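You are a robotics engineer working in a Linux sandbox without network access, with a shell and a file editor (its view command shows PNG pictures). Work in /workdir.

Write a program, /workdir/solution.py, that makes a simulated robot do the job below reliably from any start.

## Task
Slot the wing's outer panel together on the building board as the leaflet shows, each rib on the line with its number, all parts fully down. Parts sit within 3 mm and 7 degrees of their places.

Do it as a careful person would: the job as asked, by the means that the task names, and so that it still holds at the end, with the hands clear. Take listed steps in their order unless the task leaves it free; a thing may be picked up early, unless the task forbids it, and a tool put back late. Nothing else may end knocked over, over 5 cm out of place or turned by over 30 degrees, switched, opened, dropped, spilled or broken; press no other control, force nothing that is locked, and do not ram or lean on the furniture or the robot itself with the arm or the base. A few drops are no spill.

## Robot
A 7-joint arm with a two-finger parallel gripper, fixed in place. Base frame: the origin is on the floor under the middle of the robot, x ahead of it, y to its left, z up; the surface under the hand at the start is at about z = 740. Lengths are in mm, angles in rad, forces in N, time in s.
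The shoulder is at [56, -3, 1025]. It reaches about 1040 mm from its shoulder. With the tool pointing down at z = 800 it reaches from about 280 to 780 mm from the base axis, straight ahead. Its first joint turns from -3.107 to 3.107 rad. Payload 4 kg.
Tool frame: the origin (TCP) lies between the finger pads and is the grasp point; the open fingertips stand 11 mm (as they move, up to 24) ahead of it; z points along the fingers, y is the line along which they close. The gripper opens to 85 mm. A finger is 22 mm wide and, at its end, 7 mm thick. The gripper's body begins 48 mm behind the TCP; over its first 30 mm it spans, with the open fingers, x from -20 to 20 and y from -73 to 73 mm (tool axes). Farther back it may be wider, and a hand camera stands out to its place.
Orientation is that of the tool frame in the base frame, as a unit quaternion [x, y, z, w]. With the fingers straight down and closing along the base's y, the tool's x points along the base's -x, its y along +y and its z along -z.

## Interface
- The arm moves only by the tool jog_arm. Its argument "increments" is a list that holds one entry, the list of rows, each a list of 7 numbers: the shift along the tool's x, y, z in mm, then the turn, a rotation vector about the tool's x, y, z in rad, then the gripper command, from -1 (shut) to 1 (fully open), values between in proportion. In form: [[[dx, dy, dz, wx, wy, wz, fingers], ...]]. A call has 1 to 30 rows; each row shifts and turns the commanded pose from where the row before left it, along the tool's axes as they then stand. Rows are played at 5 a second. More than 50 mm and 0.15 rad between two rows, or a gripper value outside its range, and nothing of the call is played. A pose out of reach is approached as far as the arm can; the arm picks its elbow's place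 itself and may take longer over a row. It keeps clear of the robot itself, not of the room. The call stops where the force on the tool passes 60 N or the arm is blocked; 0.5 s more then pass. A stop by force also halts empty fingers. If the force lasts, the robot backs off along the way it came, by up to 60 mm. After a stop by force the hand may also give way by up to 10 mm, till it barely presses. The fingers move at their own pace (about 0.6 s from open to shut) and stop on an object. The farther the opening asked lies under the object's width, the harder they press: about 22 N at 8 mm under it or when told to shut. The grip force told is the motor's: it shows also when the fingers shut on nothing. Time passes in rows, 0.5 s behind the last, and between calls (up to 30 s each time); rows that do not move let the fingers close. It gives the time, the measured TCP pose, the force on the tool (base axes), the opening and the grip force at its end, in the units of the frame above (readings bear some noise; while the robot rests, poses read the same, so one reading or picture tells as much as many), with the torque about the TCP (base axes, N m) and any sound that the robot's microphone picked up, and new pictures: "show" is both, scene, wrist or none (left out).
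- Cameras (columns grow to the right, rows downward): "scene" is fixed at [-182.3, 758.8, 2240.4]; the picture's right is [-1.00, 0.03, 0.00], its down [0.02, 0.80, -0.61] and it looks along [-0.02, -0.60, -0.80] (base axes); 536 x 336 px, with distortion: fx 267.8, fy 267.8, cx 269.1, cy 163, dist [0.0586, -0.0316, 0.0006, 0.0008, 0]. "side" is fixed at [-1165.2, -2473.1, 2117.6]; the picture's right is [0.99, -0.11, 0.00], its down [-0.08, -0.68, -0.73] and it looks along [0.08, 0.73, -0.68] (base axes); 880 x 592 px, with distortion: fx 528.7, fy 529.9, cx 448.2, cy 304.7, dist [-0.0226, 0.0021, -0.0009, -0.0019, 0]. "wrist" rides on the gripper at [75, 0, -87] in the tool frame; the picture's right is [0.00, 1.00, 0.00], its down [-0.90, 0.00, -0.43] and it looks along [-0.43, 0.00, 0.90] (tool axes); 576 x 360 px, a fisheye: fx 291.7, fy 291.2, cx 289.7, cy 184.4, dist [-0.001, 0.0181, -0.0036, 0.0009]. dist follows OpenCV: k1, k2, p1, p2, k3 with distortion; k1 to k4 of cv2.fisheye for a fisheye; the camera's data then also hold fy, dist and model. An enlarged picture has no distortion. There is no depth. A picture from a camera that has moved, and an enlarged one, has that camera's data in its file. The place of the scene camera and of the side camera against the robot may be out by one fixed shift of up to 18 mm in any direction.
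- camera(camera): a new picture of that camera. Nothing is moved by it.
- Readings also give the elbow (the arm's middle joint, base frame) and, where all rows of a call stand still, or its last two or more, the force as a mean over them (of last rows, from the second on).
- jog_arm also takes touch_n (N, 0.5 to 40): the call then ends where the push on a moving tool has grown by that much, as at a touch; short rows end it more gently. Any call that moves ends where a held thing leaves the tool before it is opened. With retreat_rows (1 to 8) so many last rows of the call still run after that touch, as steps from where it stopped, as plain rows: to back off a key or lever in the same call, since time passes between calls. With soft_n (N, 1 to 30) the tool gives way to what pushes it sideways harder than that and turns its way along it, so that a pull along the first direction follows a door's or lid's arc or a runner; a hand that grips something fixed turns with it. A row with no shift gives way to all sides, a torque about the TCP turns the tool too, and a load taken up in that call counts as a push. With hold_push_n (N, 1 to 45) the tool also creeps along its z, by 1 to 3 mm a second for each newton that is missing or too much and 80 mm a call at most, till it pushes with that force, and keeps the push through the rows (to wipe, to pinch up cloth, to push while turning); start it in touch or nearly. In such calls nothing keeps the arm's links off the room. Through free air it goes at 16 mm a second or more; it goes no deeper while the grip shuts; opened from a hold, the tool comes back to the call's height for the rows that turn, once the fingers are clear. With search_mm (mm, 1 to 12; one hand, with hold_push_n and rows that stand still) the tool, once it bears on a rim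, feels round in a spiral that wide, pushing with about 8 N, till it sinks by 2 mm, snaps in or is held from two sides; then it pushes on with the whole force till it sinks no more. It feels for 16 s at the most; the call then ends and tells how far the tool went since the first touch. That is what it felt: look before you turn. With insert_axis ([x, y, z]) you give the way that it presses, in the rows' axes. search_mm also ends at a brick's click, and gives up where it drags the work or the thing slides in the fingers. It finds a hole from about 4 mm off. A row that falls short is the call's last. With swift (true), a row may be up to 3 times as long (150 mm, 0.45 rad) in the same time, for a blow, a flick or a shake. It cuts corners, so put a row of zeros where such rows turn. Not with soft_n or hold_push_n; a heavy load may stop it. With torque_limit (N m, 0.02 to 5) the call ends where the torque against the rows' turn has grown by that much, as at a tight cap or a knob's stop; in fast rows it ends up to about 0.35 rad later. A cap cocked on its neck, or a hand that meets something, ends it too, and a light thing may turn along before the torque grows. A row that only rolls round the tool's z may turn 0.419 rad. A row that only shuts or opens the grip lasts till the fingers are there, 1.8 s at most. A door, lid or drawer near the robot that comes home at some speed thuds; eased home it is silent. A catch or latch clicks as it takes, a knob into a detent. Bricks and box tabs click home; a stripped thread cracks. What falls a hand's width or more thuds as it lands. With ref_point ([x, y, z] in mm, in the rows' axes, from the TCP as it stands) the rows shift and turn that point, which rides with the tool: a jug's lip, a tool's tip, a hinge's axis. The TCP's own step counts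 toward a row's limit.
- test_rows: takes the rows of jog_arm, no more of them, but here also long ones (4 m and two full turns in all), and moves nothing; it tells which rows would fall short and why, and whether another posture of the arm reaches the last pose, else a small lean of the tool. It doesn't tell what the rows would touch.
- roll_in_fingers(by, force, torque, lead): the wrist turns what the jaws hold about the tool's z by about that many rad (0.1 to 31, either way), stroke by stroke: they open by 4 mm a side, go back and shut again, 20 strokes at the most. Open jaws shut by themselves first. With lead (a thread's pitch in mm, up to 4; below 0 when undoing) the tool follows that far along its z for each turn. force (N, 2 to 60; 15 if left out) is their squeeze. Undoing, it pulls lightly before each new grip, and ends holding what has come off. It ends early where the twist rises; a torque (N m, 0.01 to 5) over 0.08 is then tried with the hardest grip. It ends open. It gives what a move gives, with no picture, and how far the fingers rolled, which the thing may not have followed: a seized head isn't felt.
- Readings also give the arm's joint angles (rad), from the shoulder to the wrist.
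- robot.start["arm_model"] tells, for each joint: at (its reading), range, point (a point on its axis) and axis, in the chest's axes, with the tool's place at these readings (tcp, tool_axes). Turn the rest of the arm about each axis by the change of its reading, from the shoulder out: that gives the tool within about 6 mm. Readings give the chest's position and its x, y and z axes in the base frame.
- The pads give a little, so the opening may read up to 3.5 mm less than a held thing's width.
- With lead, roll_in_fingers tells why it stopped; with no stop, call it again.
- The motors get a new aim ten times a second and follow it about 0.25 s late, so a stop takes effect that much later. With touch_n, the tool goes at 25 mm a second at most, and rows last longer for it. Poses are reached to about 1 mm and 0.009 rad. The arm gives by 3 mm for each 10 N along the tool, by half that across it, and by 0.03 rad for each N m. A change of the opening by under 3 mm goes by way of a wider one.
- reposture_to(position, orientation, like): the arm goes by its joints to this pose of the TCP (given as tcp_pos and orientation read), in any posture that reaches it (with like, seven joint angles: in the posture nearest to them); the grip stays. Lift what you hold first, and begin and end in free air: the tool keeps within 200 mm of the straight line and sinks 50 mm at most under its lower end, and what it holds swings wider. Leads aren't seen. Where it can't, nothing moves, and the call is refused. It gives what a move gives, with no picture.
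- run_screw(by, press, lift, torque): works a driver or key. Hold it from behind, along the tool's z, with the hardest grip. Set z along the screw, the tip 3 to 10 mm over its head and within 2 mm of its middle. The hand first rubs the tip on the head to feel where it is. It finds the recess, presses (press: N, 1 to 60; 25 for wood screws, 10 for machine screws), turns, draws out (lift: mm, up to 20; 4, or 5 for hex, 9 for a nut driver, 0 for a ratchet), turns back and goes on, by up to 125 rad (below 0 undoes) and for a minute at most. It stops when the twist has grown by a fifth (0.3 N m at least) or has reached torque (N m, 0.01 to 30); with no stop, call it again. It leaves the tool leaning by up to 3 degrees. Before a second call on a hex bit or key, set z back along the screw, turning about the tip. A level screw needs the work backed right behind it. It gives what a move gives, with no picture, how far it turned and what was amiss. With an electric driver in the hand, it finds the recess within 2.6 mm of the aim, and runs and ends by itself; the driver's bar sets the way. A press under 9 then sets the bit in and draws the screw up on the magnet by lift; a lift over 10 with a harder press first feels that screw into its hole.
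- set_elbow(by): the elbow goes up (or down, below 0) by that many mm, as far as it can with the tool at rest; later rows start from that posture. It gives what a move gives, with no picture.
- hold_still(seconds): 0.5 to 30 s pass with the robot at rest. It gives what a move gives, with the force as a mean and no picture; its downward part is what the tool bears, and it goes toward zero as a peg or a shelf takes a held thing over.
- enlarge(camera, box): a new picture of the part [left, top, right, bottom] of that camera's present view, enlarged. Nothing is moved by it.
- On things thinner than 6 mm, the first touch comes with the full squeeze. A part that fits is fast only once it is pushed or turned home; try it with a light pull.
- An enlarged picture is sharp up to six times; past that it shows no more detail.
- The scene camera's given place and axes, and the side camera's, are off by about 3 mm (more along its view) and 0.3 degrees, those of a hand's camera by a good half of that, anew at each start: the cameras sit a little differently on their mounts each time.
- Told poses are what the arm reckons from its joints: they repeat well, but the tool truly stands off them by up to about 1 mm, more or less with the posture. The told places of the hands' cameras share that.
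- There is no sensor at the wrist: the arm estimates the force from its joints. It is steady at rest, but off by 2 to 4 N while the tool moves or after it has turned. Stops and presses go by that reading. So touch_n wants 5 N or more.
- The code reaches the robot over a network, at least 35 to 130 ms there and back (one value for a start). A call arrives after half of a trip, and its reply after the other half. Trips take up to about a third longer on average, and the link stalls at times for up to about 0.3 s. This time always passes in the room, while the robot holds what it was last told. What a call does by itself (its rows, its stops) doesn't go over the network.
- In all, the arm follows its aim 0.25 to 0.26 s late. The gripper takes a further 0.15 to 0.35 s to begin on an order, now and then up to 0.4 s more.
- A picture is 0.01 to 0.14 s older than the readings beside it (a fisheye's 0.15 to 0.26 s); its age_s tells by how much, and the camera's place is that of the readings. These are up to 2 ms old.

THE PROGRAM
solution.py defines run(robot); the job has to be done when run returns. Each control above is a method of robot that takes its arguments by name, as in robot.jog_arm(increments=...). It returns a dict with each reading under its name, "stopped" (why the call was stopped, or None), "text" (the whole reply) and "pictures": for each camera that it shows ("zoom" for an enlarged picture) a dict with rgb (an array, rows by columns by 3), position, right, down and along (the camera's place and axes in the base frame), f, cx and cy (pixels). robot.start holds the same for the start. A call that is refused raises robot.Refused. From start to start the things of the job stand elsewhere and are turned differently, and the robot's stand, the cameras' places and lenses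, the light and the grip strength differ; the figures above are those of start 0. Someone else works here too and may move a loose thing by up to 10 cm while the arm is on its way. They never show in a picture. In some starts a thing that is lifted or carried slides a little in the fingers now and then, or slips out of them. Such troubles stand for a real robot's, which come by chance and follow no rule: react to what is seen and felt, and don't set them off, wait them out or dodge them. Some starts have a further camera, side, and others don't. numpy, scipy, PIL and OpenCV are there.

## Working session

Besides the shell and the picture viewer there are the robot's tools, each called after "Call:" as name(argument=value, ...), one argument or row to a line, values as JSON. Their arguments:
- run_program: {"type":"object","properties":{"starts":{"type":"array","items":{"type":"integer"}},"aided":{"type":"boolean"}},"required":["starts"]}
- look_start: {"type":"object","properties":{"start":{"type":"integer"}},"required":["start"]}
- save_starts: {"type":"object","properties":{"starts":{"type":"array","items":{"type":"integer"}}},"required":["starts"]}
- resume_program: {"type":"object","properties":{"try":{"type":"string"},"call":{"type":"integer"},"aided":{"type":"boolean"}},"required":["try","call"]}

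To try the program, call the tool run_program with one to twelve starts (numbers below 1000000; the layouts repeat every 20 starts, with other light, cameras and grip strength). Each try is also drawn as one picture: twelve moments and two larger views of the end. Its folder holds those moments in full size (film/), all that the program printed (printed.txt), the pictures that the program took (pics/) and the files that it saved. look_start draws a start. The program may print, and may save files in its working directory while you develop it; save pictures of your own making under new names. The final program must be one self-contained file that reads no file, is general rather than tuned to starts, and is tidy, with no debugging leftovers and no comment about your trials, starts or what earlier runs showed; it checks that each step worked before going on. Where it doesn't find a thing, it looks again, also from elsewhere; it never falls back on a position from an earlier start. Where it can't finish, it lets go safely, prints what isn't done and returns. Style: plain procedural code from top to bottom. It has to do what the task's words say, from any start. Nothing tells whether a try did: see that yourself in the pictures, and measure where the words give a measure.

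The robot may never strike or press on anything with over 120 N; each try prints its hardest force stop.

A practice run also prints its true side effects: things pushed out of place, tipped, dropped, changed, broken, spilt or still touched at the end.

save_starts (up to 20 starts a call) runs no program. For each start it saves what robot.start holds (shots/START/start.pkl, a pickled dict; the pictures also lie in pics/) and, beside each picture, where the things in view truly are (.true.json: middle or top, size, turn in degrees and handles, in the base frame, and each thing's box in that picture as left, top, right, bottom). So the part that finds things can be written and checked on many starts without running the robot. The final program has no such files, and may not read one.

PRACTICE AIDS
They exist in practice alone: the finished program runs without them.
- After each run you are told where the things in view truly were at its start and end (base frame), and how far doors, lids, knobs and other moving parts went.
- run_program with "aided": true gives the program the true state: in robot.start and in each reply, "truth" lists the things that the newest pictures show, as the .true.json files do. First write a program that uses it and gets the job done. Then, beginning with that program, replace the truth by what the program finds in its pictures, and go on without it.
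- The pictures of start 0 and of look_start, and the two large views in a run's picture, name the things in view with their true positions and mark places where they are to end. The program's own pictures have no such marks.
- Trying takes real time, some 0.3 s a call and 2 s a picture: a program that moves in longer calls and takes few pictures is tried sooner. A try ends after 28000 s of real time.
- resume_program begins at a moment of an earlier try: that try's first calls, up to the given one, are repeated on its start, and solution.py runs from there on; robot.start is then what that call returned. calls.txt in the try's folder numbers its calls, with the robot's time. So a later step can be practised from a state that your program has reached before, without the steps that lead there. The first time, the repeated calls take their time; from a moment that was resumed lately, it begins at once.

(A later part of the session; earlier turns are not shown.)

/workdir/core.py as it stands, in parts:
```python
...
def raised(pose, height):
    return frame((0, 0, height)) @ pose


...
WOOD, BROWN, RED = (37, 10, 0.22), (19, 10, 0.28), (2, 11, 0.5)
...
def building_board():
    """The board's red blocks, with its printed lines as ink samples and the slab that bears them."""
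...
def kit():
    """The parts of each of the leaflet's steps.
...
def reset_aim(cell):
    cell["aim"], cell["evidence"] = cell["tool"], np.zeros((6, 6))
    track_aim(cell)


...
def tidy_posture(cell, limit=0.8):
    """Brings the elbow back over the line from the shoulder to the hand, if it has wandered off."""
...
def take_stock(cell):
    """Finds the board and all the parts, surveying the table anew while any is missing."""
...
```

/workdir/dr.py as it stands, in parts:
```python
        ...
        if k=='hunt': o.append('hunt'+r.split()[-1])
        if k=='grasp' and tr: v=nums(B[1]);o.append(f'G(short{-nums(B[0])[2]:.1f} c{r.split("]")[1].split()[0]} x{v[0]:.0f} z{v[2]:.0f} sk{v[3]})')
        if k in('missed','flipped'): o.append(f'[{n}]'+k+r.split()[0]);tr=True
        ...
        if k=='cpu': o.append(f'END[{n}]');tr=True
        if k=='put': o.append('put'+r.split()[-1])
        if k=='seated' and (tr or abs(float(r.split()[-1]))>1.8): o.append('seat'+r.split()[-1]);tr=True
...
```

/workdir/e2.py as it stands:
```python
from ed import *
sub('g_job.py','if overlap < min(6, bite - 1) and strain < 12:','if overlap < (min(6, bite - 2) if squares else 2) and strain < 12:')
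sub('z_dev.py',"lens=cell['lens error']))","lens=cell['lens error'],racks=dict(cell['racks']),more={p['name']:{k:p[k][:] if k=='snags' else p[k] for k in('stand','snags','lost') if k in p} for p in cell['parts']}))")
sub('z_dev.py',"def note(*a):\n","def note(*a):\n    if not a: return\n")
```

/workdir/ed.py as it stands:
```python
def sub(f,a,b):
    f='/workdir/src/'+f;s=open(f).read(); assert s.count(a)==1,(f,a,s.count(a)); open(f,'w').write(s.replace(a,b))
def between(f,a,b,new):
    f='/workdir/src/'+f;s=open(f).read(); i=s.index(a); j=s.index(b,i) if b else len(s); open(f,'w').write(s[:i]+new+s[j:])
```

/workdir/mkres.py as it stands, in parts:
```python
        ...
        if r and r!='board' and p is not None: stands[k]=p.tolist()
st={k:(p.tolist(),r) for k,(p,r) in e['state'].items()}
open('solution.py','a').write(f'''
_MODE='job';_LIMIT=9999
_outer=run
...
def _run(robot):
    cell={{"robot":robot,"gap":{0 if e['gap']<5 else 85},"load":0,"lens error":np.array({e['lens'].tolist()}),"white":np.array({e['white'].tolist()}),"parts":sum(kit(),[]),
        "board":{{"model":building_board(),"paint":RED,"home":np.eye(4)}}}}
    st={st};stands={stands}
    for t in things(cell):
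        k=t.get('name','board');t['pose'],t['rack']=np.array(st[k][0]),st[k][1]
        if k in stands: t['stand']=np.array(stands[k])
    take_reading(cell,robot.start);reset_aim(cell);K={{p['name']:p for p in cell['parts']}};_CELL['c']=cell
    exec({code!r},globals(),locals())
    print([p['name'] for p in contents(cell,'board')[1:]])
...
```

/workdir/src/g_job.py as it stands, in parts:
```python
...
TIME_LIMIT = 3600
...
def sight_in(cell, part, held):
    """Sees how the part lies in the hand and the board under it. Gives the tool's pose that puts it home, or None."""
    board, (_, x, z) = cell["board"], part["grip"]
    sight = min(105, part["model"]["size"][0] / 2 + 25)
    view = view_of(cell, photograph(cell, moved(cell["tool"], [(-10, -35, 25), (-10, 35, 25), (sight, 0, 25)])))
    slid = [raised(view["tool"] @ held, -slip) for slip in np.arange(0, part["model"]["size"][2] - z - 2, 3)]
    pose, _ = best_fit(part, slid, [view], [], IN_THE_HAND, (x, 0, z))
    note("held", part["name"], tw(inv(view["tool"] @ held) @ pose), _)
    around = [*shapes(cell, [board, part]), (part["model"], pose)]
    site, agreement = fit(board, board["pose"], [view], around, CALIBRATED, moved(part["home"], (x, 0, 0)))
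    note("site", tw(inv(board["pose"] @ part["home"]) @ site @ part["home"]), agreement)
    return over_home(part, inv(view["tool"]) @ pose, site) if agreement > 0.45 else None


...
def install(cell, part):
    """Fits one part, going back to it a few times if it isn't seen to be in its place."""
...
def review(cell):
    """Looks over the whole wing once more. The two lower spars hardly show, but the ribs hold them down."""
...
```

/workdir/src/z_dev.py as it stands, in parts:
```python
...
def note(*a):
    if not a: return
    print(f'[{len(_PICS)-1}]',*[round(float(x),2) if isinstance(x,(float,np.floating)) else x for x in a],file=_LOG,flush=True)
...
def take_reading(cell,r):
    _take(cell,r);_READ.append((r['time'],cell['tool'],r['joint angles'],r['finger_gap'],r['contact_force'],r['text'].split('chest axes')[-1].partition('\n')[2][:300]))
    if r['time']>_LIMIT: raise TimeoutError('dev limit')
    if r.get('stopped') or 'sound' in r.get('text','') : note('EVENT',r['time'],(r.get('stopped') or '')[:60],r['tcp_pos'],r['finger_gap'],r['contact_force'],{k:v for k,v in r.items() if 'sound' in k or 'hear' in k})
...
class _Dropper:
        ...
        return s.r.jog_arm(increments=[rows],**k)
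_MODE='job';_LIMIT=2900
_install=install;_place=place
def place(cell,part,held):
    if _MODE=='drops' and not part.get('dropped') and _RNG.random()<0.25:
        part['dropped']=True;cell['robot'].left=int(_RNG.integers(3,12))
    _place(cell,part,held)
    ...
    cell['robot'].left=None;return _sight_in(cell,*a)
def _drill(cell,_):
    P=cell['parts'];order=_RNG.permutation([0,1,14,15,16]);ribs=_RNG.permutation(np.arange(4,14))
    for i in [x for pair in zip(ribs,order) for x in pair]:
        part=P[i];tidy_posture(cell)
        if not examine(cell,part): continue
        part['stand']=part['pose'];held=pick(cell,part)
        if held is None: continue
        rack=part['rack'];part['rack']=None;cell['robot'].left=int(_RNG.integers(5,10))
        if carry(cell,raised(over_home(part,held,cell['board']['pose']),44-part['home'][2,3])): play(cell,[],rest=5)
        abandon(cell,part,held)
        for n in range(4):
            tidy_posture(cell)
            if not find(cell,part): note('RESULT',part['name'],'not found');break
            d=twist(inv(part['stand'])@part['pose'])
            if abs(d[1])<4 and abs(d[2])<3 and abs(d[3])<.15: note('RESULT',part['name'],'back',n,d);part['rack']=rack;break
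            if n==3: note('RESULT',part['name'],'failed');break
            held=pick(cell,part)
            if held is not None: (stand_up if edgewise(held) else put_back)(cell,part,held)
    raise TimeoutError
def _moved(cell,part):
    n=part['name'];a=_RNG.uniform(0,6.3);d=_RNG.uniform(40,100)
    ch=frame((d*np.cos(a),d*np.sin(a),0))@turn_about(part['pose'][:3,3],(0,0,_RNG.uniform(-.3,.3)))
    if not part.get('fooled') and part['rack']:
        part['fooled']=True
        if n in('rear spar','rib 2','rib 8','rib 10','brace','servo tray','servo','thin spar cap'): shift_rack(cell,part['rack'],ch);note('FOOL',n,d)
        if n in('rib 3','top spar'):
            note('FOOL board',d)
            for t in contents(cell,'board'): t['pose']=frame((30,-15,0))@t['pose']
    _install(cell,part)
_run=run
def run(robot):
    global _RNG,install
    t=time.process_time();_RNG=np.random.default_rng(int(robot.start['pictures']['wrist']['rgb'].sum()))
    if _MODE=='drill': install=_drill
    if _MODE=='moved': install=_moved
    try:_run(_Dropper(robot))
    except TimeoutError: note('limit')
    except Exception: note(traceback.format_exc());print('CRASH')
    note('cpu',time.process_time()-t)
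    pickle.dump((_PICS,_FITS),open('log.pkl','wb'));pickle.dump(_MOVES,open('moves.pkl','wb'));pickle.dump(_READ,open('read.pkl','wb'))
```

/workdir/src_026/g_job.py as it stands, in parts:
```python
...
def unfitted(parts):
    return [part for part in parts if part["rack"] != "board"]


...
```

```bash
cd /workdir && cat > e1.py <<'E'
from ed import *
sub('g_job.py','''    slid = [raised(view["tool"] @ held, -slip) for slip in np.arange(0, part["model"]["size"][2] - z - 2, 3)]''',
'''    slid = [raised(view["tool"] @ held, -slip) for slip in (0, *np.arange(4.5, part["model"]["size"][2] - z - 2, 3))]''')
between('z_dev.py','def _drill','def _moved','''def _all_steps(robot):
    steps=kit()
    cell={"robot":robot,"gap":85,"load":0,"lens error":np.eye(4),"parts":sum(steps,[]),"racks":{},
          "board":{"model":building_board(),"paint":RED,"home":np.eye(4),"rack":"board","pose":None}}
    take_reading(cell,robot.start);reset_aim(cell);tidy_posture(cell)
    for step in steps if take_stock(cell) else []:
        for _ in range(3):
            for part in unfitted(step): install(cell,part)
        for part in unfitted(step): note('RESULT',part['name'],'FAILED')
    review(cell)
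    print('left',[p['name'] for p in unfitted(cell['parts'])])
''')
sub('z_dev.py',"_MODE='job';_LIMIT=2900","_MODE='drops';_LIMIT=6900\nif _MODE=='drops': TIME_LIMIT=6000")
sub('z_dev.py',"_RNG.random()<0.25","_RNG.random()<(0.35 if part['store']=='ribs' else 0.7)")
sub('z_dev.py',"_RNG.integers(3,12)","_RNG.integers(2,12)")
sub('z_dev.py',"    if _MODE=='drill': install=_drill\n","")
sub('z_dev.py',"try:_run(_Dropper(robot))","try:(_all_steps if _MODE=='drops' else _run)(_Dropper(robot))")
E
cat ed.py; python3 e1.py && ./build.sh && grep -n "_moved\|_all_steps" src/z_dev.py
python3 - <<'E'
import re
s=open('/workdir/dr.py').read()
s=s.replace('''c{r.split("]")[1].split()[0]} x''','''{r.split("]")[1].split()[0]} x''')
s=s.replace("        if k=='put':","        if k=='laid': o.append('laid'+r)\n        if k=='claimed': o.append('claimed '+r)\n        if k=='put':")
open('/workdir/dr.py','w').write(s)
s=open('/workdir/mkres.py').read()
s=s.replace('''"parts":sum(kit(),[]),''','''"parts":sum(kit(),[]),"racks":{{k:np.array(v) for k,v in {({k:v.tolist() for k,v in e['racks'].items()})}.items()}},''')
s=s.replace("st={k:(p.tolist(),r)","stands={k:m['stand'].tolist() for k,m in e['more'].items()}\nst={k:(p.tolist(),r)")
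s=s.replace("_MODE='job';_LIMIT=9999","_MODE='job';_LIMIT=19999;TIME_LIMIT=19999")
open('/workdir/mkres.py','w').write(s)
E
```

```text
def sub(f,a,b):
    f='/workdir/src/'+f;s=open(f).read(); assert s.count(a)==1,(f,a,s.count(a)); open(f,'w').write(s.replace(a,b))
def between(f,a,b,new):
    f='/workdir/src/'+f;s=open(f).read(); i=s.index(a); j=s.index(b,i) if b else len(s); open(f,'w').write(s[:i]+new+s[j:])
58:def _all_steps(robot):
69:def _moved(cell,part):
83:    if _MODE=='moved': install=_moved
84:    try:(_all_steps if _MODE=='drops' else _run)(_Dropper(robot))
```

Call:
run_program(
  starts=[120,121,122,123],
  aided=true,
)

```text
start 120: the program ran to its end; ended at 1418 s after 791 calls; force stops 0; side effects: none; picture: runs/028_start120/film.png
truly, at the start (base frame, mm): main spar middle [301.0, 111.0, 761.0], turned -90.0 degrees; thin spar cap middle [323.0, 111.0, 754.0], turned -90.0 degrees; leading edge middle [346.0, 111.0, 758.0], turned -90.0 degrees; rear spar middle [370.0, 111.0, 758.0], turned -90.0 degrees; trailing edge middle [398.0, 112.0, 757.0], turned -90.0 degrees; top spar middle [425.0, 112.0, 755.0], turned -90.0 degrees; wing rib middle [535.0, -215.0, 761.0], turned -79.0 degrees; wing rib middle [536.0, -244.0, 761.0], turned -79.0 degrees; wing rib middle [549.0, -270.0, 761.0], turned -79.0 degrees; wing rib middle [549.0, -298.0, 761.0], turned -79.0 degrees; wing rib middle [550.0, -326.0, 761.0], turned -79.0 degrees; wing rib middle [563.0, -352.0, 761.0], turned -79.0 degrees; wing rib middle [564.0, -381.0, 761.0], turned -79.0 degrees; wing rib middle [574.0, -407.0, 761.0], turned -79.0 degrees; wing rib middle [572.0, -436.0, 761.0], turned -79.0 degrees; wing rib middle [582.0, -463.0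, 761.0], turned -79.0 degrees
truly, at the end (base frame, mm): main spar middle [301.0, 112.0, 761.0], turned -90.0 degrees; thin spar cap middle [571.0, 74.0, 774.0], turned -90.0 degrees; leading edge middle [466.0, 74.0, 761.0], turned -88.0 degrees; rear spar middle [571.0, 75.0, 761.0], turned -90.0 degrees; trailing edge middle [627.0, 74.0, 760.0], turned -95.0 degrees; top spar middle [509.0, 74.0, 781.0], turned -90.0 degrees; wing rib middle [546.0, 134.0, 769.0], turned -90.0 degrees; wing rib middle [541.0, -25.0, 769.0], turned -90.0 degrees; wing rib middle [549.0, 255.0, 769.0], turned -90.0 degrees; wing rib middle [543.0, 55.0, 769.0], turned -90.0 degrees; wing rib middle [539.0, -105.0, 769.0], turned -90.0 degrees; wing rib middle [547.0, 174.0, 769.0], turned -90.0 degrees; wing rib middle [542.0, 15.0, 769.0], turned -90.0 degrees; wing rib middle [548.0, 214.0, 769.0], turned -90.0 degrees; wing rib middle [540.0, -65.0, 769.0], turned -90.0 degrees; wing rib middle [544.0, 95.0, 769.0], turned -90.0 degrees
left ['main spar']

start 121: the program ran to its end; ended at 1839 s after 1011 calls; force stops 0; side effects: none; picture: runs/028_start121/film.png
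truly, at the start (base frame, mm): main spar middle [232.0, 386.0, 761.0], turned -43.0 degrees; thin spar cap middle [247.0, 402.0, 754.0], turned -43.0 degrees; leading edge middle [263.0, 419.0, 758.0], turned -43.0 degrees; rear spar middle [279.0, 436.0, 758.0], turned -43.0 degrees; trailing edge middle [298.0, 457.0, 757.0], turned -43.0 degrees; top spar middle [317.0, 476.0, 755.0], turned -43.0 degrees; wing rib middle [622.0, 384.0, 761.0], turned -53.0 degrees; wing rib middle [636.0, 359.0, 761.0], turned -53.0 degrees; wing rib middle [659.0, 342.0, 761.0], turned -53.0 degrees; wing rib middle [672.0, 316.0, 761.0], turned -53.0 degrees; wing rib middle [685.0, 291.0, 761.0], turned -53.0 degrees; wing rib middle [708.0, 274.0, 761.0], turned -53.0 degrees; wing rib middle [722.0, 249.0, 761.0], turned -53.0 degrees; wing rib middle [743.0, 230.0, 761.0], turned -53.0 degrees; wing rib middle [754.0, 203.0, 761.0], turned -53.0 degrees; wing rib middle [774.0, 183.0, 761.0], turned -53.0 degrees
truly, at the end (base frame, mm): main spar middle [378.0, 554.0, 764.0], turned -45.0 degrees; thin spar cap middle [422.0, 598.0, 774.0], turned -45.0 degrees; leading edge middle [349.0, 524.0, 761.0], turned -43.0 degrees; rear spar middle [422.0, 598.0, 761.0], turned -45.0 degrees; trailing edge middle [463.0, 639.0, 763.0], turned -50.0 degrees; top spar middle [379.0, 554.0, 781.0], turned -45.0 degrees; wing rib middle [362.0, 623.0, 769.0], turned -45.0 degrees; wing rib middle [472.0, 506.0, 769.0], turned -45.0 degrees; wing rib middle [280.0, 710.0, 769.0], turned -45.0 degrees; wing rib middle [417.0, 564.0, 769.0], turned -45.0 degrees; wing rib middle [527.0, 448.0, 769.0], turned -45.0 degrees; wing rib middle [335.0, 652.0, 769.0], turned -45.0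 degrees; wing rib middle [444.0, 536.0, 769.0], turned -45.0 degrees; wing rib middle [307.0, 681.0, 769.0], turned -45.0 degrees; wing rib middle [499.0, 477.0, 769.0], turned -45.0 degrees; wing rib middle [390.0, 594.0, 769.0], turned -45.0 degrees
left ['servo tray', 'servo']

start 122: the program ran to its end; ended at 6018 s after 4421 calls; force stops 0; side effects: none; picture: runs/028_start122/film.png
truly, at the start (base frame, mm): main spar middle [289.0, 195.0, 761.0], turned -91.0 degrees; thin spar cap middle [311.0, 195.0, 754.0], turned -91.0 degrees; leading edge middle [334.0, 195.0, 758.0], turned -91.0 degrees; rear spar middle [358.0, 194.0, 758.0], turned -91.0 degrees; trailing edge middle [386.0, 193.0, 757.0], turned -91.0 degrees; top spar middle [413.0, 193.0, 755.0], turned -91.0 degrees; wing rib middle [507.0, -104.0, 761.0], turned -80.0 degrees; wing rib middle [507.0, -133.0, 761.0], turned -80.0 degrees; wing rib middle [520.0, -159.0, 761.0], turned -80.0 degrees; wing rib middle [519.0, -187.0, 761.0], turned -80.0 degrees; wing rib middle [519.0, -216.0, 761.0], turned -80.0 degrees; wing rib middle [531.0, -242.0, 761.0], turned -80.0 degrees; wing rib middle [532.0, -270.0, 761.0], turned -80.0 degrees; wing rib middle [542.0, -297.0, 761.0], turned -80.0 degrees; wing rib middle [539.0, -326.0, 761.0], turned -80.0 degrees; wing rib middle [548.0, -353.0, 761.0], turned -80.0 degrees
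truly, at the end (base frame, mm): main spar middle [509.0, 174.0, 764.0], turned -90.0 degrees; thin spar cap middle [311.0, 195.0, 754.0], turned -91.0 degrees; leading edge middle [487.0, 174.0, 760.0], turned -88.0 degrees; rear spar middle [571.0, 174.0, 761.0], turned -90.0 degrees; trailing edge middle [628.0, 176.0, 760.0], turned -95.0 degrees; top spar middle [413.0, 193.0, 755.0], turned -91.0 degrees; wing rib middle [547.0, 234.0, 775.0], turned -90.0 degrees; wing rib middle [543.0, 74.0, 775.0], turned -90.0 degrees; wing rib middle [611.0, 337.0, 767.0], turned -4.0 degrees; wing rib middle [545.0, 154.0, 775.0], turned -90.0 degrees; wing rib middle [519.0, -216.0, 761.0], turned -80.0 degrees; wing rib middle [547.0, 277.0, 772.0], turned -84.0 degrees; wing rib middle [544.0, 114.0, 775.0], turned -90.0 degrees; wing rib middle [548.0, 317.0, 772.0], turned -84.0 degrees; wing rib middle [542.0, 33.0, 775.0], turned -90.0 degrees; wing rib middle [546.0, 194.0, 775.0], turned -90.0 degrees
left ['leading edge', 'rib 1', 'rib 2', 'rib 3', 'rib 4', 'rib 5', 'rib 6', 'rib 7', 'rib 8', 'rib 9', 'rib 10', 'brace', 'servo tray', 'servo', 'top spar', 'thin spar cap']

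start 123: the program ran to its end; ended at 4193 s after 2126 calls; force stops 0; side effects: none; picture: runs/028_start123/film.png
truly, at the start (base frame, mm): main spar middle [43.0, 438.0, 761.0], turned -43.0 degrees; thin spar cap middle [58.0, 454.0, 754.0], turned -43.0 degrees; leading edge middle [74.0, 471.0, 758.0], turned -43.0 degrees; rear spar middle [90.0, 489.0, 758.0], turned -43.0 degrees; trailing edge middle [109.0, 509.0, 757.0], turned -43.0 degrees; top spar middle [127.0, 529.0, 755.0], turned -43.0 degrees; wing rib middle [405.0, 455.0, 761.0], turned -55.0 degrees; wing rib middle [418.0, 429.0, 761.0], turned -55.0 degrees; wing rib middle [440.0, 411.0, 761.0], turned -55.0 degrees; wing rib middle [452.0, 385.0, 761.0], turned -55.0 degrees; wing rib middle [464.0, 359.0, 761.0], turned -55.0 degrees; wing rib middle [486.0, 341.0, 761.0], turned -55.0 degrees; wing rib middle [499.0, 315.0, 761.0], turned -55.0 degrees; wing rib middle [520.0, 296.0, 761.0], turned -55.0 degrees; wing rib middle [529.0, 268.0, 761.0], turned -55.0 degrees; wing rib middle [549.0, 248.0, 761.0], turned -55.0 degrees
truly, at the end (base frame, mm): main spar middle [116.0, 528.0, 761.0], turned -46.0 degrees; thin spar cap middle [244.0, 632.0, 774.0], turned -45.0 degrees; leading edge middle [82.0, 489.0, 757.0], turned -45.0 degrees; rear spar middle [98.0, 510.0, 758.0], turned -45.0 degrees; trailing edge middle [117.0, 529.0, 757.0], turned -45.0 degrees; top spar middle [200.0, 587.0, 781.0], turned -45.0 degrees; wing rib middle [183.0, 656.0, 769.0], turned -45.0 degrees; wing rib middle [293.0, 540.0, 769.0], turned -45.0 degrees; wing rib middle [102.0, 743.0, 769.0], turned -45.0 degrees; wing rib middle [238.0, 598.0, 769.0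], turned -45.0 degrees; wing rib middle [341.0, 491.0, 756.0], turned 20.0 degrees; wing rib middle [156.0, 685.0, 769.0], turned -45.0 degrees; wing rib middle [266.0, 569.0, 769.0], turned -45.0 degrees; wing rib middle [129.0, 715.0, 769.0], turned -45.0 degrees; wing rib middle [321.0, 510.0, 769.0], turned -45.0 degrees; wing rib middle [211.0, 627.0, 769.0], turned -45.0 degrees
left ['main spar', 'rear spar', 'leading edge', 'trailing edge', 'rib 10', 'brace', 'servo tray', 'servo']
```

```bash
cd /workdir; python3 dr.py 028 | cut -c1-900
```

```text
== 028_start120 left ['main spar']
   [15]main spar: DROP lost nofree [21]SLIDE(h18,40,97) nofree [23]SLIDE(h18,41,97) G(short-0.0 put_back x-100 z3 sk0.0) put0.18 nofree [29]SLIDE(h18,40,97)
   [32]rear spar: nofree [37]SLIDE(h18,41,97) nofree [39]SLIDE(h18,41,97) G(short-0.8 put_back x-100 z3 sk0.0) put-0.11 nofree [45]SLIDE(h18,41,97) nofree [47]SLIDE(h18,43,97) nofree [49]SLIDE(h18,41,97) G(short-0.8 put_back x-100 z3 sk0.0) put0.65 nofree [57]SLIDE(h18,41,97) nofree [59]SLIDE(h18,41,97) G(short-0.3 put_back x-100 z3 sk0.0) put-0.07 nofree [65]SLIDE(h18,41,97) nofree [67]SLIDE(h18,41,97) G(short-0.3 put_back x-100 z3 sk0.0) put0.31 => main spar FAILED
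   [72]leading edge: DROP lost G(short-0.2 place x0 z1 sk0.0) seat0.32
   [78]trailing edge: DROP lost [83]S(z760 p0 r0 a0) ? hunt0.99 [87]S(z765 p-2 r6 a0.88) G(short-1.1 place x0 z-2 sk-0.1) seat0.17
   [97]rib 3: DROP lost G(short-0.4 place x25 z8 sk0.0) seat-1.55
   [101]rib 4: DROP lost [105]S(z760 p0 r-0 a0.79) G(short-0.6 place x25 z8 sk0.0) seat0.18
   [114]rib 7: DROP lost G(short-0.5 place x25 z8 sk0.0) seat0.22
   [118]rib 8: DROP lost [122]S(z760 p0 r-0 a0.84) G(short-0.6 place x25 z8 sk0.0) seat-0.28
   [134]servo tray: DROP lost [138]S(z749 p-19 r0 a0.86) G(short-0.2 place x0 z1 sk0.1) seat0.15
   [141]servo: DROP lost G(short0.1 place x0 z18 sk-0.0) seat-1.73
   [149]thin spar cap: DROP lost [154]S(z760 p0 r4 a0.88) G(short0.2 place x0 z-2 sk-0.1) seat0.69 END[161]
== 028_start121 left ['servo tray', 'servo']
   [27]trailing edge: DROP lost [32]S(z765 p-4 r-175 a0.77) G(short-0.4 lay_out x95 z8 sk3.0) laid-1.22 -2.35 [37]S(z762 p0 r2 a0.99) G(short-0.3 place x0 z-4 sk-0.3) seat0.83
   [41]rib 1: seat-2.14
   [44]rib 2: seat-2.24
   [47]rib 3: DROP lost [51]S(z756 p0 r-90 a0.76) G(short-0.2 lay_out x90 z9 sk1.6) laid0.3 -1.57 [55]S(z745 p0 r-90 a0.78) G(short-0.5 stand_up x30 z14 sk1.6) [56]flipped2.8 put-0.39 G(short-0.6 place x25 z8 sk0.0) seat-0.73
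   [72]rib 8: DROP lost [76]S(z766 p-12 r30 a0.29) ? hunt0.6 [80]S(z771 p5 r-90 a0.79) G(short-0.9 stand_up x25 z14 sk1.6) [81]flipped2.8 put-0.13 G(short0.1 place x25 z8 sk0.0) seat0.06
   [85]rib 9: DROP lost [89]S(z755 p0 r-90 a0.76) G(short1.0 lay_out x85 z8 sk1.6) laid-1.86 -1.57 [93]S(z745 p0 r-90 a0.8) G(short-0.3 stand_up x25 z14 sk1.6) [94]flipped2.8 put-0.55 [98]S(z761 p-0 r-0 a0.74) G(short-0.6 place x25 z8 sk0.0) seat0.61
   [104]brace: DROP lost [108]S(z760 p0 r0 a0) ? hunt0.78 [112]S(z741 p0 r-90 a0.86) G(short-0.2 lay_out x15 z8 sk1.6) laid-0.59 -1.57 G(short-0.5 stand_up x0 z8 sk1.6) [114]flipped2.8 put-0.36 G(short0.2 place x-20 z7 sk0.0) seat-0.28
   [118]servo tray: DROP lost [122]S(z751 p1 r-18 a0.91) G(short3.9 place x0 z-1 sk0.3) [122]missed30.0 [126]S(z751 p0 r-19 a0.91) G(short3.6 place x0 z-1 sk0.3) [126]missed29.2 [130]S(z751 p0 r19 a0.83) nofree [130]SLIDE(h15,81,85) G(short-0.5 place x0 z1 sk-0.2) [130]missed28.8 [134]S(z751 p0 r-19 a0.91) nofree [134]SLIDE(h15,80,81) G(short-0.5 place x0 z1 sk0.2) [134]missed28.8 [138]S(z752 p-0 r19 a0.9) nofree [138]SLIDE(h15,76,81) G(short0.4 place x0 z-4 sk-0.2) [138]missed30.0 [142]S(z751 p-2 r17 a0.89) nofree [142]SLIDE(h14,77,80) G(short-0.0 place x0 z1 sk-0.1) [142]missed28.8 [146]S(z751 p-0 r19 a0.93) nofree [146]SLIDE(h15,68,81) G(short0.2 place x0 z-4 sk-0.2) [146]missed30.0 [150]S(z751 p2 r-17 a0.87) nofree [151]SLIDE(h14,71,80) G(short1.5 place x0 z-4 sk0.1) [151]missed30.4 [155]S(z751 p2 r-17 a0.9) nofree [155]SLIDE(h14,59,80) G(short3.3 place x0 z-2 sk-0.0) [155]missed27.2
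   [196]servo: seat-3.98
   [199]top spar: DROP lost [204]S(z787 p-0 r2 a0.8) G(short-0.5 place x0 z1 sk-0.0) seat0.41
   [208]thin spar cap: END[215]
== 028_start122 left ['leading edge', 'rib 1', 'rib 2', 'rib 3', 'rib 4', 'r
   [23]leading edge: DROP lost [28]S(z751 p-0 r171 a0.5) ? hunt0.99 [32]S(z760 p-0 r-90 a0.91) G(short-0.3 lay_out x0 z5 sk1.9) [32]missed4.4 [37]S(z760 p-0 r-90 a0.88) G(short1.7 lay_out x-55 z4 sk2.0) [37]missed0.0 nofree [39]SLIDE(h10,7,108)
   [41]rib 1: [46]S(z760 p-0 r-89 a0.9) G(short-0.1 lay_out x0 z5 sk1.9) [46]missed8.8 G(short0.0 lay_out x-55 z6 sk1.7) L [48]missed2.3 nofree [50]SLIDE(h10,13,101)
   [52]rib 1: [57]S(z760 p-0 r-90 a0.89) G(short-0.3 lay_out x0 z5 sk1.9) [57]missed9.6
   [60]trailing edge: seat-3.5 G(short-0.1 lay_out x-60 z6 sk1.7) L [65]missed2.0 nofree [67]SLIDE(h10,12,92)
   [69]rib 1: [74]S(z760 p-0 r-89 a0.91) G(short-0.0 lay_out x0 z5 sk1.9) [74]missed9.6 G(short-0.1 lay_out x-65 z6 sk1.7) L [76]missed2.0 nofree [78]SLIDE(h10,13,92)
   [80]rib 1: [85]S(z760 p-0 r-89 a0.92) G(short-0.5 lay_out x-25 z5 sk1.9) [85]missed8.8 G(short-0.1 lay_out x35 z5 sk1.9) [87]missed9.6 nofree [89]SLIDE(h10,10,92)
   [91]rib 1: [96]S(z760 p-0 r-89 a0.91) G(short0.5 lay_out x-5 z5 sk1.9) [98]missed0.0 [103]S(z760 p-0 r-90 a0.91) G(short1.7 lay_out x-65 z4 sk2.0) [103]missed0.0 [108]S(z760 p-0 r-91 a0.89) nofree [108]SLIDE(h10,7,93)
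   [110]rib 1: [115]S(z760 p-0 r-89 a0.95) G(short-0.2 lay_out x0 z5 sk1.9) [115]missed9.6 G(short-0.0 lay_out x-70 z6 sk1.7) L [117]missed2.0 nofree [119]SLIDE(h10,11,92)
   [121]rib 1: [126]S(z760 p-0 r-89 a0.91) G(short0.4 lay_out x0 z5 sk1.9) L [131]S(z760 p-0 r-90 a0.89) G(short-0.2 lay_out x-30 z5 sk1.9) L [131]missed2.0 [136]S(z760 p-0 r-89 a0.89) => leading edge FAILED
   [140]rib 2: DROP lost G(short-0.1 place x25 z8 sk-0.0) seat6.37 seat9.04 [147]S(z776 p4 r-0 a0.82) G(short-0.6 place x25 z8 sk0.0) seat9.31 seat8.93 [153]S(z775 p4 r-0 a0.79) G(short-0.6 place x25 z8 sk0.0) seat8.7 seat7.53 [159]S(z775 p4 r-0 a0.83) G(short-0.6 place x25 z8 sk0.0) seat9.89 seat9.21 [165]S(z775 p4 r-0 a0.81) G(short-0.3 place x25 z8 sk0.0) seat7.5 seat5.5 [171]S(z775 p4 r-0 a0.84) G(short-0.7 place x25 z8 sk0.0) seat6.8 seat5.26 [177]S(z775 p4 r-0 a0.82) G(short-0.6 place x25 z8 sk0.0) seat6.74 seat2.49 [183]S(z774 p4 r-0 a0.84)
   [184]rib 3: seat7.78 seat6.69 [190]S(z776 p4 r0 a0.8) G(short-0.8 place x25 z8 sk-0.0) seat8.51 seat7.47 [196]S(z775 p4 r-0 a0.85) G(short-0.2 place x25 z8 sk0.0) seat8.22 seat7.32 [202]S(z775 p4 r-0 a0.83) G(short-0.7 place x25 z8 sk0.0) seat8.66 seat7.24 [208]S(z775 p4 r-0 a0.83) G(short-0.4 place x25 z8 sk0.0) seat5.28 seat8.01 [214]S(z775 p4 r-0 a0.79) G(short-0.5 place x25 z8 sk0.0) seat8.08 seat7.69 [220]S(z775 p4 r0 a0.83) G(short-0.4 place x25 z8 sk-0.0) seat8.35 seat7.7 [226]S(z775 p4 r-0 a0.79) G(short-0.0 place x25 z8 sk0.0) seat9.53 seat9.35 [232]S(z775 p4 r-0 a0.8)
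   [233]rib 4: seat6.23 seat5.69 [239]S(z775 p4 r0 a0.84) G(short-0.1 place x25 z8 sk-0.0) DROP lost [243]S(z772 p4 r-45 a0.88) G(short-0.3 place x25 z11 sk0.6) seat7.33 seat6.59 [249]S(z775 p4 r0 a0.82) G(short-0.1 place x25 z8 sk-0.0) seat8.59 seat8.07 [255]S(z775 p4 r0 a0.8) G(short-0.7 place x25 z8 sk-0.0) seat8.58 seat7.35 [261]S(z775 p4 r-0 a0.79) G(short-0.4 place x25 z8 sk0.0) seat9.11 seat8.46 [267]S(z775 p4 r0 a0.82) G(short0.2 place x25 z8 sk-0.0) seat9.2 seat9.14 [273]S(z775 p4 r0 a0.84) G(short-0.0 place x25 z8 sk-0.0) seat8.98 seat8.41 [279]S(z775 p4 r0 a0.82)
   [280]rib 5: seat9.19 seat8.57 [286]S(z775 p4 r-0 a0.86) G(short-0.5 place x25 z8 sk0.0) DROP lost [290]S(z775 p4 r8 a0.77) G(short-0.5 place x25 z8 sk-0.1) seat9.83 seat9.31 [296]S(z775 p4 r0 a0.83) G(short-0.3 place x25 z8 sk-0.0) seat8.6 seat7.24 [302]S(z775 p4 r-0 a0.81) G(short-0.4 place x25 z8 sk0.0) seat6.03 seat5.82 [308]S(z775 p4 r0 a0.83) G(short-0.3 place x25 z8 sk-0.0) seat9.83 seat9.15 [314]S(z775 p4 r0 a0.83) G(short-0.2 place x25 z8 sk-0.0) seat8.78 seat7.08 [320]S(z775 p4 r-0 a0.83) G(short-0.1 place x25 z8 sk0.0) seat8.83 seat8.11 [326]S(z775 p4 r0 a0.83)
   [327]rib 6: seat9.26 seat8.36 [333]S(z775 p4 r-0 a0.8) G(short-0.2 place x25 z8 sk0.0) seat9.23 seat8.13 [339]S(z775 p4 r0 a0.83) G(short-0.4 place x25 z8 sk-0.0) seat8.59 seat8.49 [345]S(z775 p4 r-0 a0.79) G(short-0.9 place x25 z8 sk0.0) seat8.71 seat7.41 [351]S(z775 p4 r0 a0.81) G(short-1.1 place x25 z8 sk-0.0) seat9.53 seat9.1 [357]S(z775 p4 r-0 a0.77) G(short-0.2 place x25 z8 sk0.0) seat9.03 seat9.42 [363]S(z775 p4 r-0 a0.79) G(short-0.3 place x25 z8 sk0.0) seat7.9 seat6.19 [369]S(z775 p4 r-0 a0.81) G(short-0.4 place x25 z8 sk0.0) seat8.56 seat8.14 [375]S(z775 p4 r-0 a0.78)
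   [376]rib 7: seat9.3 seat8.32 [382]S(z775 p5 r0 a0.78) G(short-0.4 place x25 z8 sk-0.0) seat9.56 seat9.95 [388]S(z775 p5 r-0 a0.79) G(short-0.2 place x25 z8 sk0.0) seat10.18 seat9.3 [394]S(z775 p4 r-0 a0.77) G(short0.1 place x25 z8 sk0.0) seat9.16 seat8.96 [400]S(z775 p5 r-0 a0.83) G(short0.1 place x25 z8 sk0.0) seat9.64 seat9.08 [406]S(z775 p5 r-0 a0.79) G(short-0.4 place x25 z8 sk0.0) seat9.53 seat9.62 [412]S(z775 p5 r0 a0.76) G(short-0.6 place x25 z8 sk-0.0) seat9.0 seat8.64 [418]S(z775 p5 r-0 a0.79) G(short0.0 place x25 z8 sk0.0) seat8.79 seat7.79 [424]S(z775 p5 r-0 a0.78)
   [425]rib 8: seat8.85 seat7.68 [431]S(z775 p5 r0 a0.84) G(short-0.1 place x25 z8 sk-0.0) DROP lost [435]S(z786 p6 r0 a0.87) G(short-0.3 place x25 z8 sk-0.0) seat7.82 seat7.57 [441]S(z775 p5 r-0 a0.82) G(short-0.2 place x25 z8 sk0.0) seat7.0 seat7.87 [447]S(z775 p5 r-0 a0.84) G(short-0.1 place x25 z8 sk0.0) seat7.9 seat5.66 [453]S(z775 p5 r-0 a0.88) G(short-0.1 place x25 z8 sk0.0) seat7.95 seat6.45 [459]S(z775 p5 r0 a0.85) G(short0.2 place x25 z8 sk-0.0) seat7.67 seat7.21 [465]S(z775 p5 r0 a0.86) G(short-0.2 place x25 z8 sk-0.0) seat8.35 seat7.85 [471]S(z775 p5 r0 a0.85)
   [472]rib 9: seat9.87 seat8.86 [478]S(z775 p5 r-0 a0.88) G(short0.1 place x25 z8 sk0.0) seat9.25 seat9.52 [484]S(z775 p5 r-0 a0.86) G(short0.2 place x25 z8 sk0.0) DROP lost G(short-0.0 place x25 z8 sk-0.0) seat7.79 seat8.11 [491]S(z775 p5 r-0 a0.87) G(short0.1 place x25 z8 sk0.0) seat8.57 seat8.55 [497]S(z775 p5 r0 a0.85) G(short-0.7 place x25 z8 sk-0.0) seat9.07 seat8.01 => rib 2 FAILED => rib 3 FAILED => rib 4 FAILED => rib 5 FAILED => rib 6 FAILED => rib 7 FAILED => rib 8 FAILED => rib 9 FAILED => rib 10 FAILED => brace FAILED => servo tray FAILED => servo FAILED => top spar FAILED => thin spar cap FAILED END[503]
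== 028_start123 left ['main spar', 'rear spar', 'leading edge', 'trailing ed
   [15]main spar: DROP lost [20]S(z762 p-0 r-70 a0.68) G(short-0.2 stand_up x0 z10 sk1.1) [20]missed8.1 [25]S(z762 p-0 r-73 a0.67) G(short0.4 lay_out x60 z9 sk1.1) [25]missed8.1 [30]S(z756 p-0 r11 a0.61) nofree [30]SLIDE(h18,1,8)
   [31]rear spar: ? follow0.52
   [34]rear spar: nofree nofree [36]SLIDE(h18,-3,-3)
   [37]rear spar: nofree nofree [39]SLIDE(h18,-3,-3)
   [40]rear spar: nofree => main spar FAILED => rear spar FAILED
   [41]leading edge: [41]missed4.3 [46]S(z760 p-0 r31 a0.94) G(short-0.5 put_back x-55 z8 sk-0.1) [46]missed0.0 [51]S(z762 p0 r-22 a0.61) nofree [51]SLIDE(h10,9,92)
   [52]rear spar: ? follow0.62
   [56]rib 1: [61]S(z757 p-0 r170 a0.61) nofree [61]SLIDE(h15,-1,17)
   [63]rib 1: [68]S(z760 p-0 r113 a0.47) ? hunt0.94 [72]S(z762 p-2 r-49 a0.66) G(short1.0 put_back x100 z6 sk0.5) [72]missed0.0 [77]S(z761 p0 r-32 a0.64) G(short0.9 place x0 z6 sk0.4) [77]missed0.0 [82]S(z762 p-0 r-80 a0.36) ? hunt0.83 [86]S(z762 p-0 r-84 a0.49) hunt0.83 [89]S(z762 p-0 r-78 a0.4) hunt1.09 [96]S(z762 p1 r-73 a0.35) hunt0.92 [99]S(z762 p0 r-82 a0.41) hunt0.98 [106]S(z762 p1 r-75 a0.33) hunt0.96 [109]S(z763 p-0 r-78 a0.45)
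   [110]trailing edge: [110]missed25.1 G(short6.7 put_back x-55 z4 sk-0.0) [112]missed25.7 nofree [114]SLIDE(h9,11,16) G(short6.8 put_back x40 z4 sk-0.0) [114]missed25.1 nofree [116]SLIDE(h9,11,16) G(short2.2 put_back x-95 z6 sk0.1) [116]missed12.1 [121]S(z759 p-0 r-162 a0.68) nofree [121]SLIDE(h16,0,87)
   [123]rib 1: [128]S(z762 p-0 r-1 a0.65) G(short-0.2 place x0 z-1 sk0.0) seat-3.48 [134]S(z757 p-0 r-5 a0.73) G(short-0.2 place x0 z5 sk0.1) [134]missed12.4 G(short-0.0 put_back x-55 z5 sk0.1) put4.27 [141]S(z758 p-0 r4 a0.61) [146]S(z757 p-0 r82 a0.8) nofree [146]SLIDE(h12,-4,14)
   [148]rib 1: [153]S(z759 p-0 r72 a0.84) nofree [153]SLIDE(h14,-5,16)
   [155]rib 1: [160]S(z758 p-0 r72 a0.85) nofree [160]SLIDE(h14,-5,16)
   [162]rib 1: [167]S(z759 p-0 r72 a0.81) nofree [167]SLIDE(h14,-5,16)
   [169]rib 1: [174]S(z759 p-0 r74 a0.87) nofree [174]SLIDE(h13,-5,16)
   [176]rib 1: [181]S(z758 p-0 r81 a0.74) nofree [181]SLIDE(h12,-5,16)
   [183]rib 1: [188]S(z758 p-0 r81 a0.74) nofree [188]SLIDE(h12,-4,16)
   [190]rib 1: [195]S(z758 p-0 r72 a0.87) nofree [195]SLIDE(h14,-5,16)
   [197]rib 1: [202]S(z759 p-0 r72 a0.84) nofree [204]SLIDE(h8,14,14) nofree [206]SLIDE(h13,-5,16)
   [208]rib 1: [213]S(z758 p-0 r73 a0.84) nofree [213]SLIDE(h13,-5,16)
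   [215]rib 1: [220]S(z758 p-0 r72 a0.82) nofree [220]SLIDE(h14,-5,16)
   [222]rib 1: [227]S(z759 p-0 r73 a0.82) nofree [227]SLIDE(h13,-5,16)
   [229]rib 1: [234]S(z758 p-0 r88 a0.9) nofree [234]SLIDE(h10,-4,17)
   [236]rib 1: [241]S(z757 p-0 r84 a0.74) nofree [241]SLIDE(h11,-4,16)
   [243]rib 1: [248]S(z758 p-0 r72 a0.8) nofree [248]SLIDE(h14,-5,16)
   [250]rib 1: [255]S(z758 p-0 r72 a0.84) nofree [255]SLIDE(h13,-5,16)
   [257]rib 1: [262]S(z758 p-0 r80 a0.83) nofree [264]SLIDE(h8,14,14) => leading edge FAILED => trailing edge FAILED
   [265]rib 1: DROP lost [269]S(z758 p16 r-173 a0.27) ? hunt0.45 [273]S(z764 p-6 r-17 a0.36) hunt0.45 [276]S(z755 p1 r27 a0.42) hunt0.42 [283]S(z761 p5 r26 a0.76) G(short-0.8 put_back x115 z6 sk-0.2) put-1.04 G(short-0.8 place x25 z8 sk0.0) seat0.01
   [287]rib 2: seat2.33 seat-2.48
   [291]rib 3: DROP lost [295]S(z769 p0 r-0 a0.83) G(short-0.1 place x30 z19 sk0.0) seat-0.04
   [298]rib 4: seat-1.97
   [301]rib 5: DROP lost [305]S(z764 p-6 r3 a0.47) ? hunt0.49 [309]S(z763 p-4 r1 a0.48) hunt0.45 [312]S(z764 p-6 r-1 a0.55) hunt0.47 [319]S(z764 p-6 r3 a0.45) hunt0.4 [322]S(z764 p-6 r-2 a0.52) hunt0.7 [329]S(z769 p-2 r-45 a0) hunt0.51 [332]S(z754 p-2 r-148 a0.31)
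   [336]rib 7: ? follow0.57
   [339]rib 7: hunt0.48 [342]S(z766 p-4 r-15 a0.83) claimed rib 5 hunt0.23 [345]S(z786 p4 r19 a0) follow0.55
   [351]rib 7: hunt0.32 [354]S(z761 p-0 r-10 a0.67) G(short-0.5 put_back x-30 z13 sk0.0) put0.87 G(short-0.4 place x25 z8 sk0.0) DROP lost G(short-0.1 place x25 z8 sk0.0) seat0.76
   [359]rib 8: DROP lost [363]S(z760 p0 r0 a0) ? hunt0.54 [367]S(z770 p-0 r0 a0.71) G(short-0.3 place x25 z19 sk-0.0) seat-0.2
   [373]rib 10: DROP lost [377]S(z753 p5 r-89 a0.8) G(short-0.1 stand_up x25 z14 sk1.9) [377]missed19.5 [381]S(z753 p5 r-90 a0.74) G(short0.5 lay_out x-25 z12 sk1.6) [381]missed14.9 [385]S(z754 p5 r-92 a0.68) nofree [385]SLIDE(h5,8,142)
   [386]rear spar: [388]flipped2.8 put-0.46 [392]S(z754 p0 r0 a0.76) G(short0.6 place x25 z8 sk-0.0) seat-0.41 [398]S(z754 p-5 r89 a0.79) G(short-0.8 stand_up x30 z14 sk-1.6) [399]flipped2.8 put3.16 [403]S(z769 p-0 r-0 a0.85) G(short-0.3 place x25 z8 sk0.0) seat-0.73
   [406]brace: DROP lost [410]S(z760 p0 r0 a0) ? hunt0.74 [414]S(z759 p-3 r-90 a0.8) G(short-0.6 lay_out x-15 z8 sk1.6) laid19.8 -1.57 [418]S(z752 p0 r-125 a0.43) ? hunt0.55 [422]S(z752 p-0 r-125 a0.48) hunt0.0 hunt0.66 [429]S(z752 p1 r130 a0.47) hunt0.11 hunt0.58 [436]S(z752 p-0 r-124 a0.48) hunt0.18 [439]S(z753 p-0 r17 a0.57) nofree [439]SLIDE(h16,-3,11) [443]S(z750 p-5 r-20 a0.37) ? hunt0.5 [447]S(z752 p-0 r-131 a0.42) hunt0.0 hunt0.66 [454]S(z755 p0 r-49 a0.51) hunt0.1 hunt0.59 [461]S(z746 p-0 r-71 a0.57) nofree [461]SLIDE(h8,-3,3)
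   [462]rear spar: [466]S(z746 p-0 r-85 a0.86) nofree [466]SLIDE(h4,-3,3)
   [467]rear spar: [471]S(z746 p-0 r-89 a0.77) nofree [471]SLIDE(h3,-3,3) [475]S(z746 p-0 r-86 a0.86) nofree [475]SLIDE(h4,-3,3)
   [476]rear spar: [480]S(z746 p-0 r-86 a0.79) nofree [480]SLIDE(h4,-3,3) => brace FAILED
   [481]servo tray: DROP lost [485]S(z751 p-10 r3 a0.82) G(short6.1 place x0 z-1 sk-0.0) [485]missed44.3 G(short5.8 place x0 z-1 sk-0.0) [486]missed44.0 nofree [487]SLIDE(h7,80,114) G(short6.1 place x0 z-1 sk-0.0) [487]missed44.3 nofree [488]SLIDE(h7,80,114) G(short5.5 place x0 z-1 sk-0.0) [488]missed45.0 nofree [489]SLIDE(h7,80,117) G(short6.0 place x0 z-1 sk-0.0) [489]missed45.0 nofree [490]SLIDE(h7,80,114) G(short6.0 place x0 z-1 sk-0.0) [490]missed45.0 nofree [491]SLIDE(h7,80,114) G(short-0.7 place x0 z2 sk-0.2) [491]missed27.6 [495]S(z751 p6 r-9 a0.79) nofree [496]SLIDE(h11,80,123) G(short2.7 place x0 z1 sk0.2) [496]missed29.1 [500]S(z750 p-6 r9 a0.87) nofree [500]SLIDE(h10,80,111) G(short3.2 place x0 z1 sk-0.2) [500]missed30.1 [504]S(z751 p5 r-9 a0.91) nofree [504]SLIDE(h10,80,95) G(short-0.2 lay_out x0 z8 sk0.8) [504]missed20.1 [508]S(z750 p5 r-9 a0.81) nofree [508]SLIDE(h10,-19,8
   [509]rear spar: [510]missed44.0 G(short7.5 place x0 z-4 sk0.2) [511]missed43.7 nofree [512]SLIDE(h10,80,144) G(short7.9 place x0 z-4 sk0.2) [512]missed44.3 nofree [513]SLIDE(h10,80,144) G(short8.1 place x0 z-4 sk0.2) [513]missed44.0 nofree [515]SLIDE(h10,80,144) G(short7.7 place x0 z-4 sk0.2) [515]missed44.0 nofree [516]SLIDE(h10,80,144) G(short7.7 place x0 z-4 sk0.2) [516]missed44.3 nofree [517]SLIDE(h10,80,145) G(short8.0 place x0 z-4 sk0.2) [517]missed44.0 nofree [518]SLIDE(h10,80,145) G(short7.9 place x0 z-4 sk0.2) [518]missed44.0 nofree [519]SLIDE(h10,80,144) G(short7.6 place x0 z-4 sk0.2) [519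]missed43.7 nofree [520]SLIDE(h10,80,143) G(short7.5 place x0 z-4 sk0.2) [520]missed43.7 nofree [521]SLIDE(h10,80,145) G(short8.2 place x0 z-4 sk0.2) [521]missed43.7 nofree [522]SLIDE(h10,80,145) G(short7.9 place x0 z-4 sk0.2) [522]missed44.0 => servo tray FAILED
   [524]servo: seat-2.91
   [527]top spar: DROP lost G(short1.4 put_back x20 z1 sk-0.0) put-0.28 G(short1.8 place x0 z1 sk-0.0) seat-1.09
   [535]thin spar cap: DROP lost [540]S(z758 p-1 r7 a0.77) G(short-0.1 place x0 z0 sk-0.3) seat1.3 END[547]
```

```bash
cd /workdir && for d in runs/028* runs/026* runs/025* runs/024*; do echo $d $(stat -c %y $d/notes.txt $d/calls.txt $d/film.png $(ls $d/pics/* | head -1) | cut -c12-19) $(tail -1 $d/calls.txt | cut -c1-20) $(grep cpu $d/notes.txt); done; ls runs | cut -c1-3 | uniq -c | tr '\n' ' '
```

```text
runs/028_start120 13:31:23 00:00:00 00:00:00 00:00:00 791 1417.6 s enlarge [161] cpu 186.77
runs/028_start121 13:43:47 00:00:00 00:00:00 00:00:00 1011 1839.2 s enlarg [215] cpu 380.41
runs/028_start122 16:26:39 00:00:00 00:00:00 00:00:00 4421 6018.3 s enlarg [503] cpu 1222.96
runs/028_start123 14:51:25 00:00:00 00:00:00 00:00:00 2125 4193.4 s enlarg [547] cpu 1241.42
runs/026_start100 11:55:26 00:00:00 00:00:00 00:00:00 460 728.6 s jog_arm [82] cpu 70.71
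runs/026_start101 12:19:25 00:00:00 00:00:00 00:00:00 718 1550.3 s jog_arm [207] cpu 495.23
runs/026_start102 11:57:02 00:00:00 00:00:00 00:00:00 514 773.1 s jog_arm [87] cpu 77.15
runs/026_start103 12:01:13 00:00:00 00:00:00 00:00:00 627 947.7 s jog_arm [104] cpu 106.62
runs/026_start104 11:52:47 00:00:00 00:00:00 00:00:00 420 646.8 s jog_arm [81] cpu 71.32
runs/026_start105 11:53:56 00:00:00 00:00:00 00:00:00 419 674.7 s jog_arm [81] cpu 71.96
runs/026_start106 11:58:31 00:00:00 00:00:00 00:00:00 528 862.1 s jog_arm [104] cpu 127.53
runs/026_start107 11:55:07 00:00:00 00:00:00 00:00:00 433 679.4 s jog_arm [81] cpu 69.96
runs/026_start108 11:48:52 00:00:00 00:00:00 00:00:00 254 444.4 s jog_arm [76] cpu 86.79
runs/026_start110 12:01:27 00:00:00 00:00:00 00:00:00 531 908.2 s jog_arm [116] cpu 150.88
runs/026_start112 12:08:54 00:00:00 00:00:00 00:00:00 709 1179.4 s jog_arm [144] cpu 298.25
runs/026_start114 11:57:12 00:00:00 00:00:00 00:00:00 457 742.5 s jog_arm [82] cpu 68.83
runs/025_start74 11:32:23 00:00:00 00:00:00 00:00:00 193 349.1 s enlarge [16] cpu 15.86
runs/024_start74 10:55:38 00:00:00 00:00:00 00:00:00 298 541.3 s jog_arm [79] cpu 85.84
runs/024_start78 11:20:24 00:00:00 00:00:00 00:00:00 762 1267.4 s jog_arm [172] cpu 209.17
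runs/024_start81 11:08:30 00:00:00 00:00:00 00:00:00 571 920.7 s jog_arm [130] cpu 112.09
      1 002       1 003       1 004       1 005       1 006      12 007       1 008       1 009      12 010      12 011       2 012       4 013       6 014      12 015       1 016       8 017       1 018       1 019       1 020       1 021       1 022       1 023       3 024       1 025      12 026       1 027       4 028 
```

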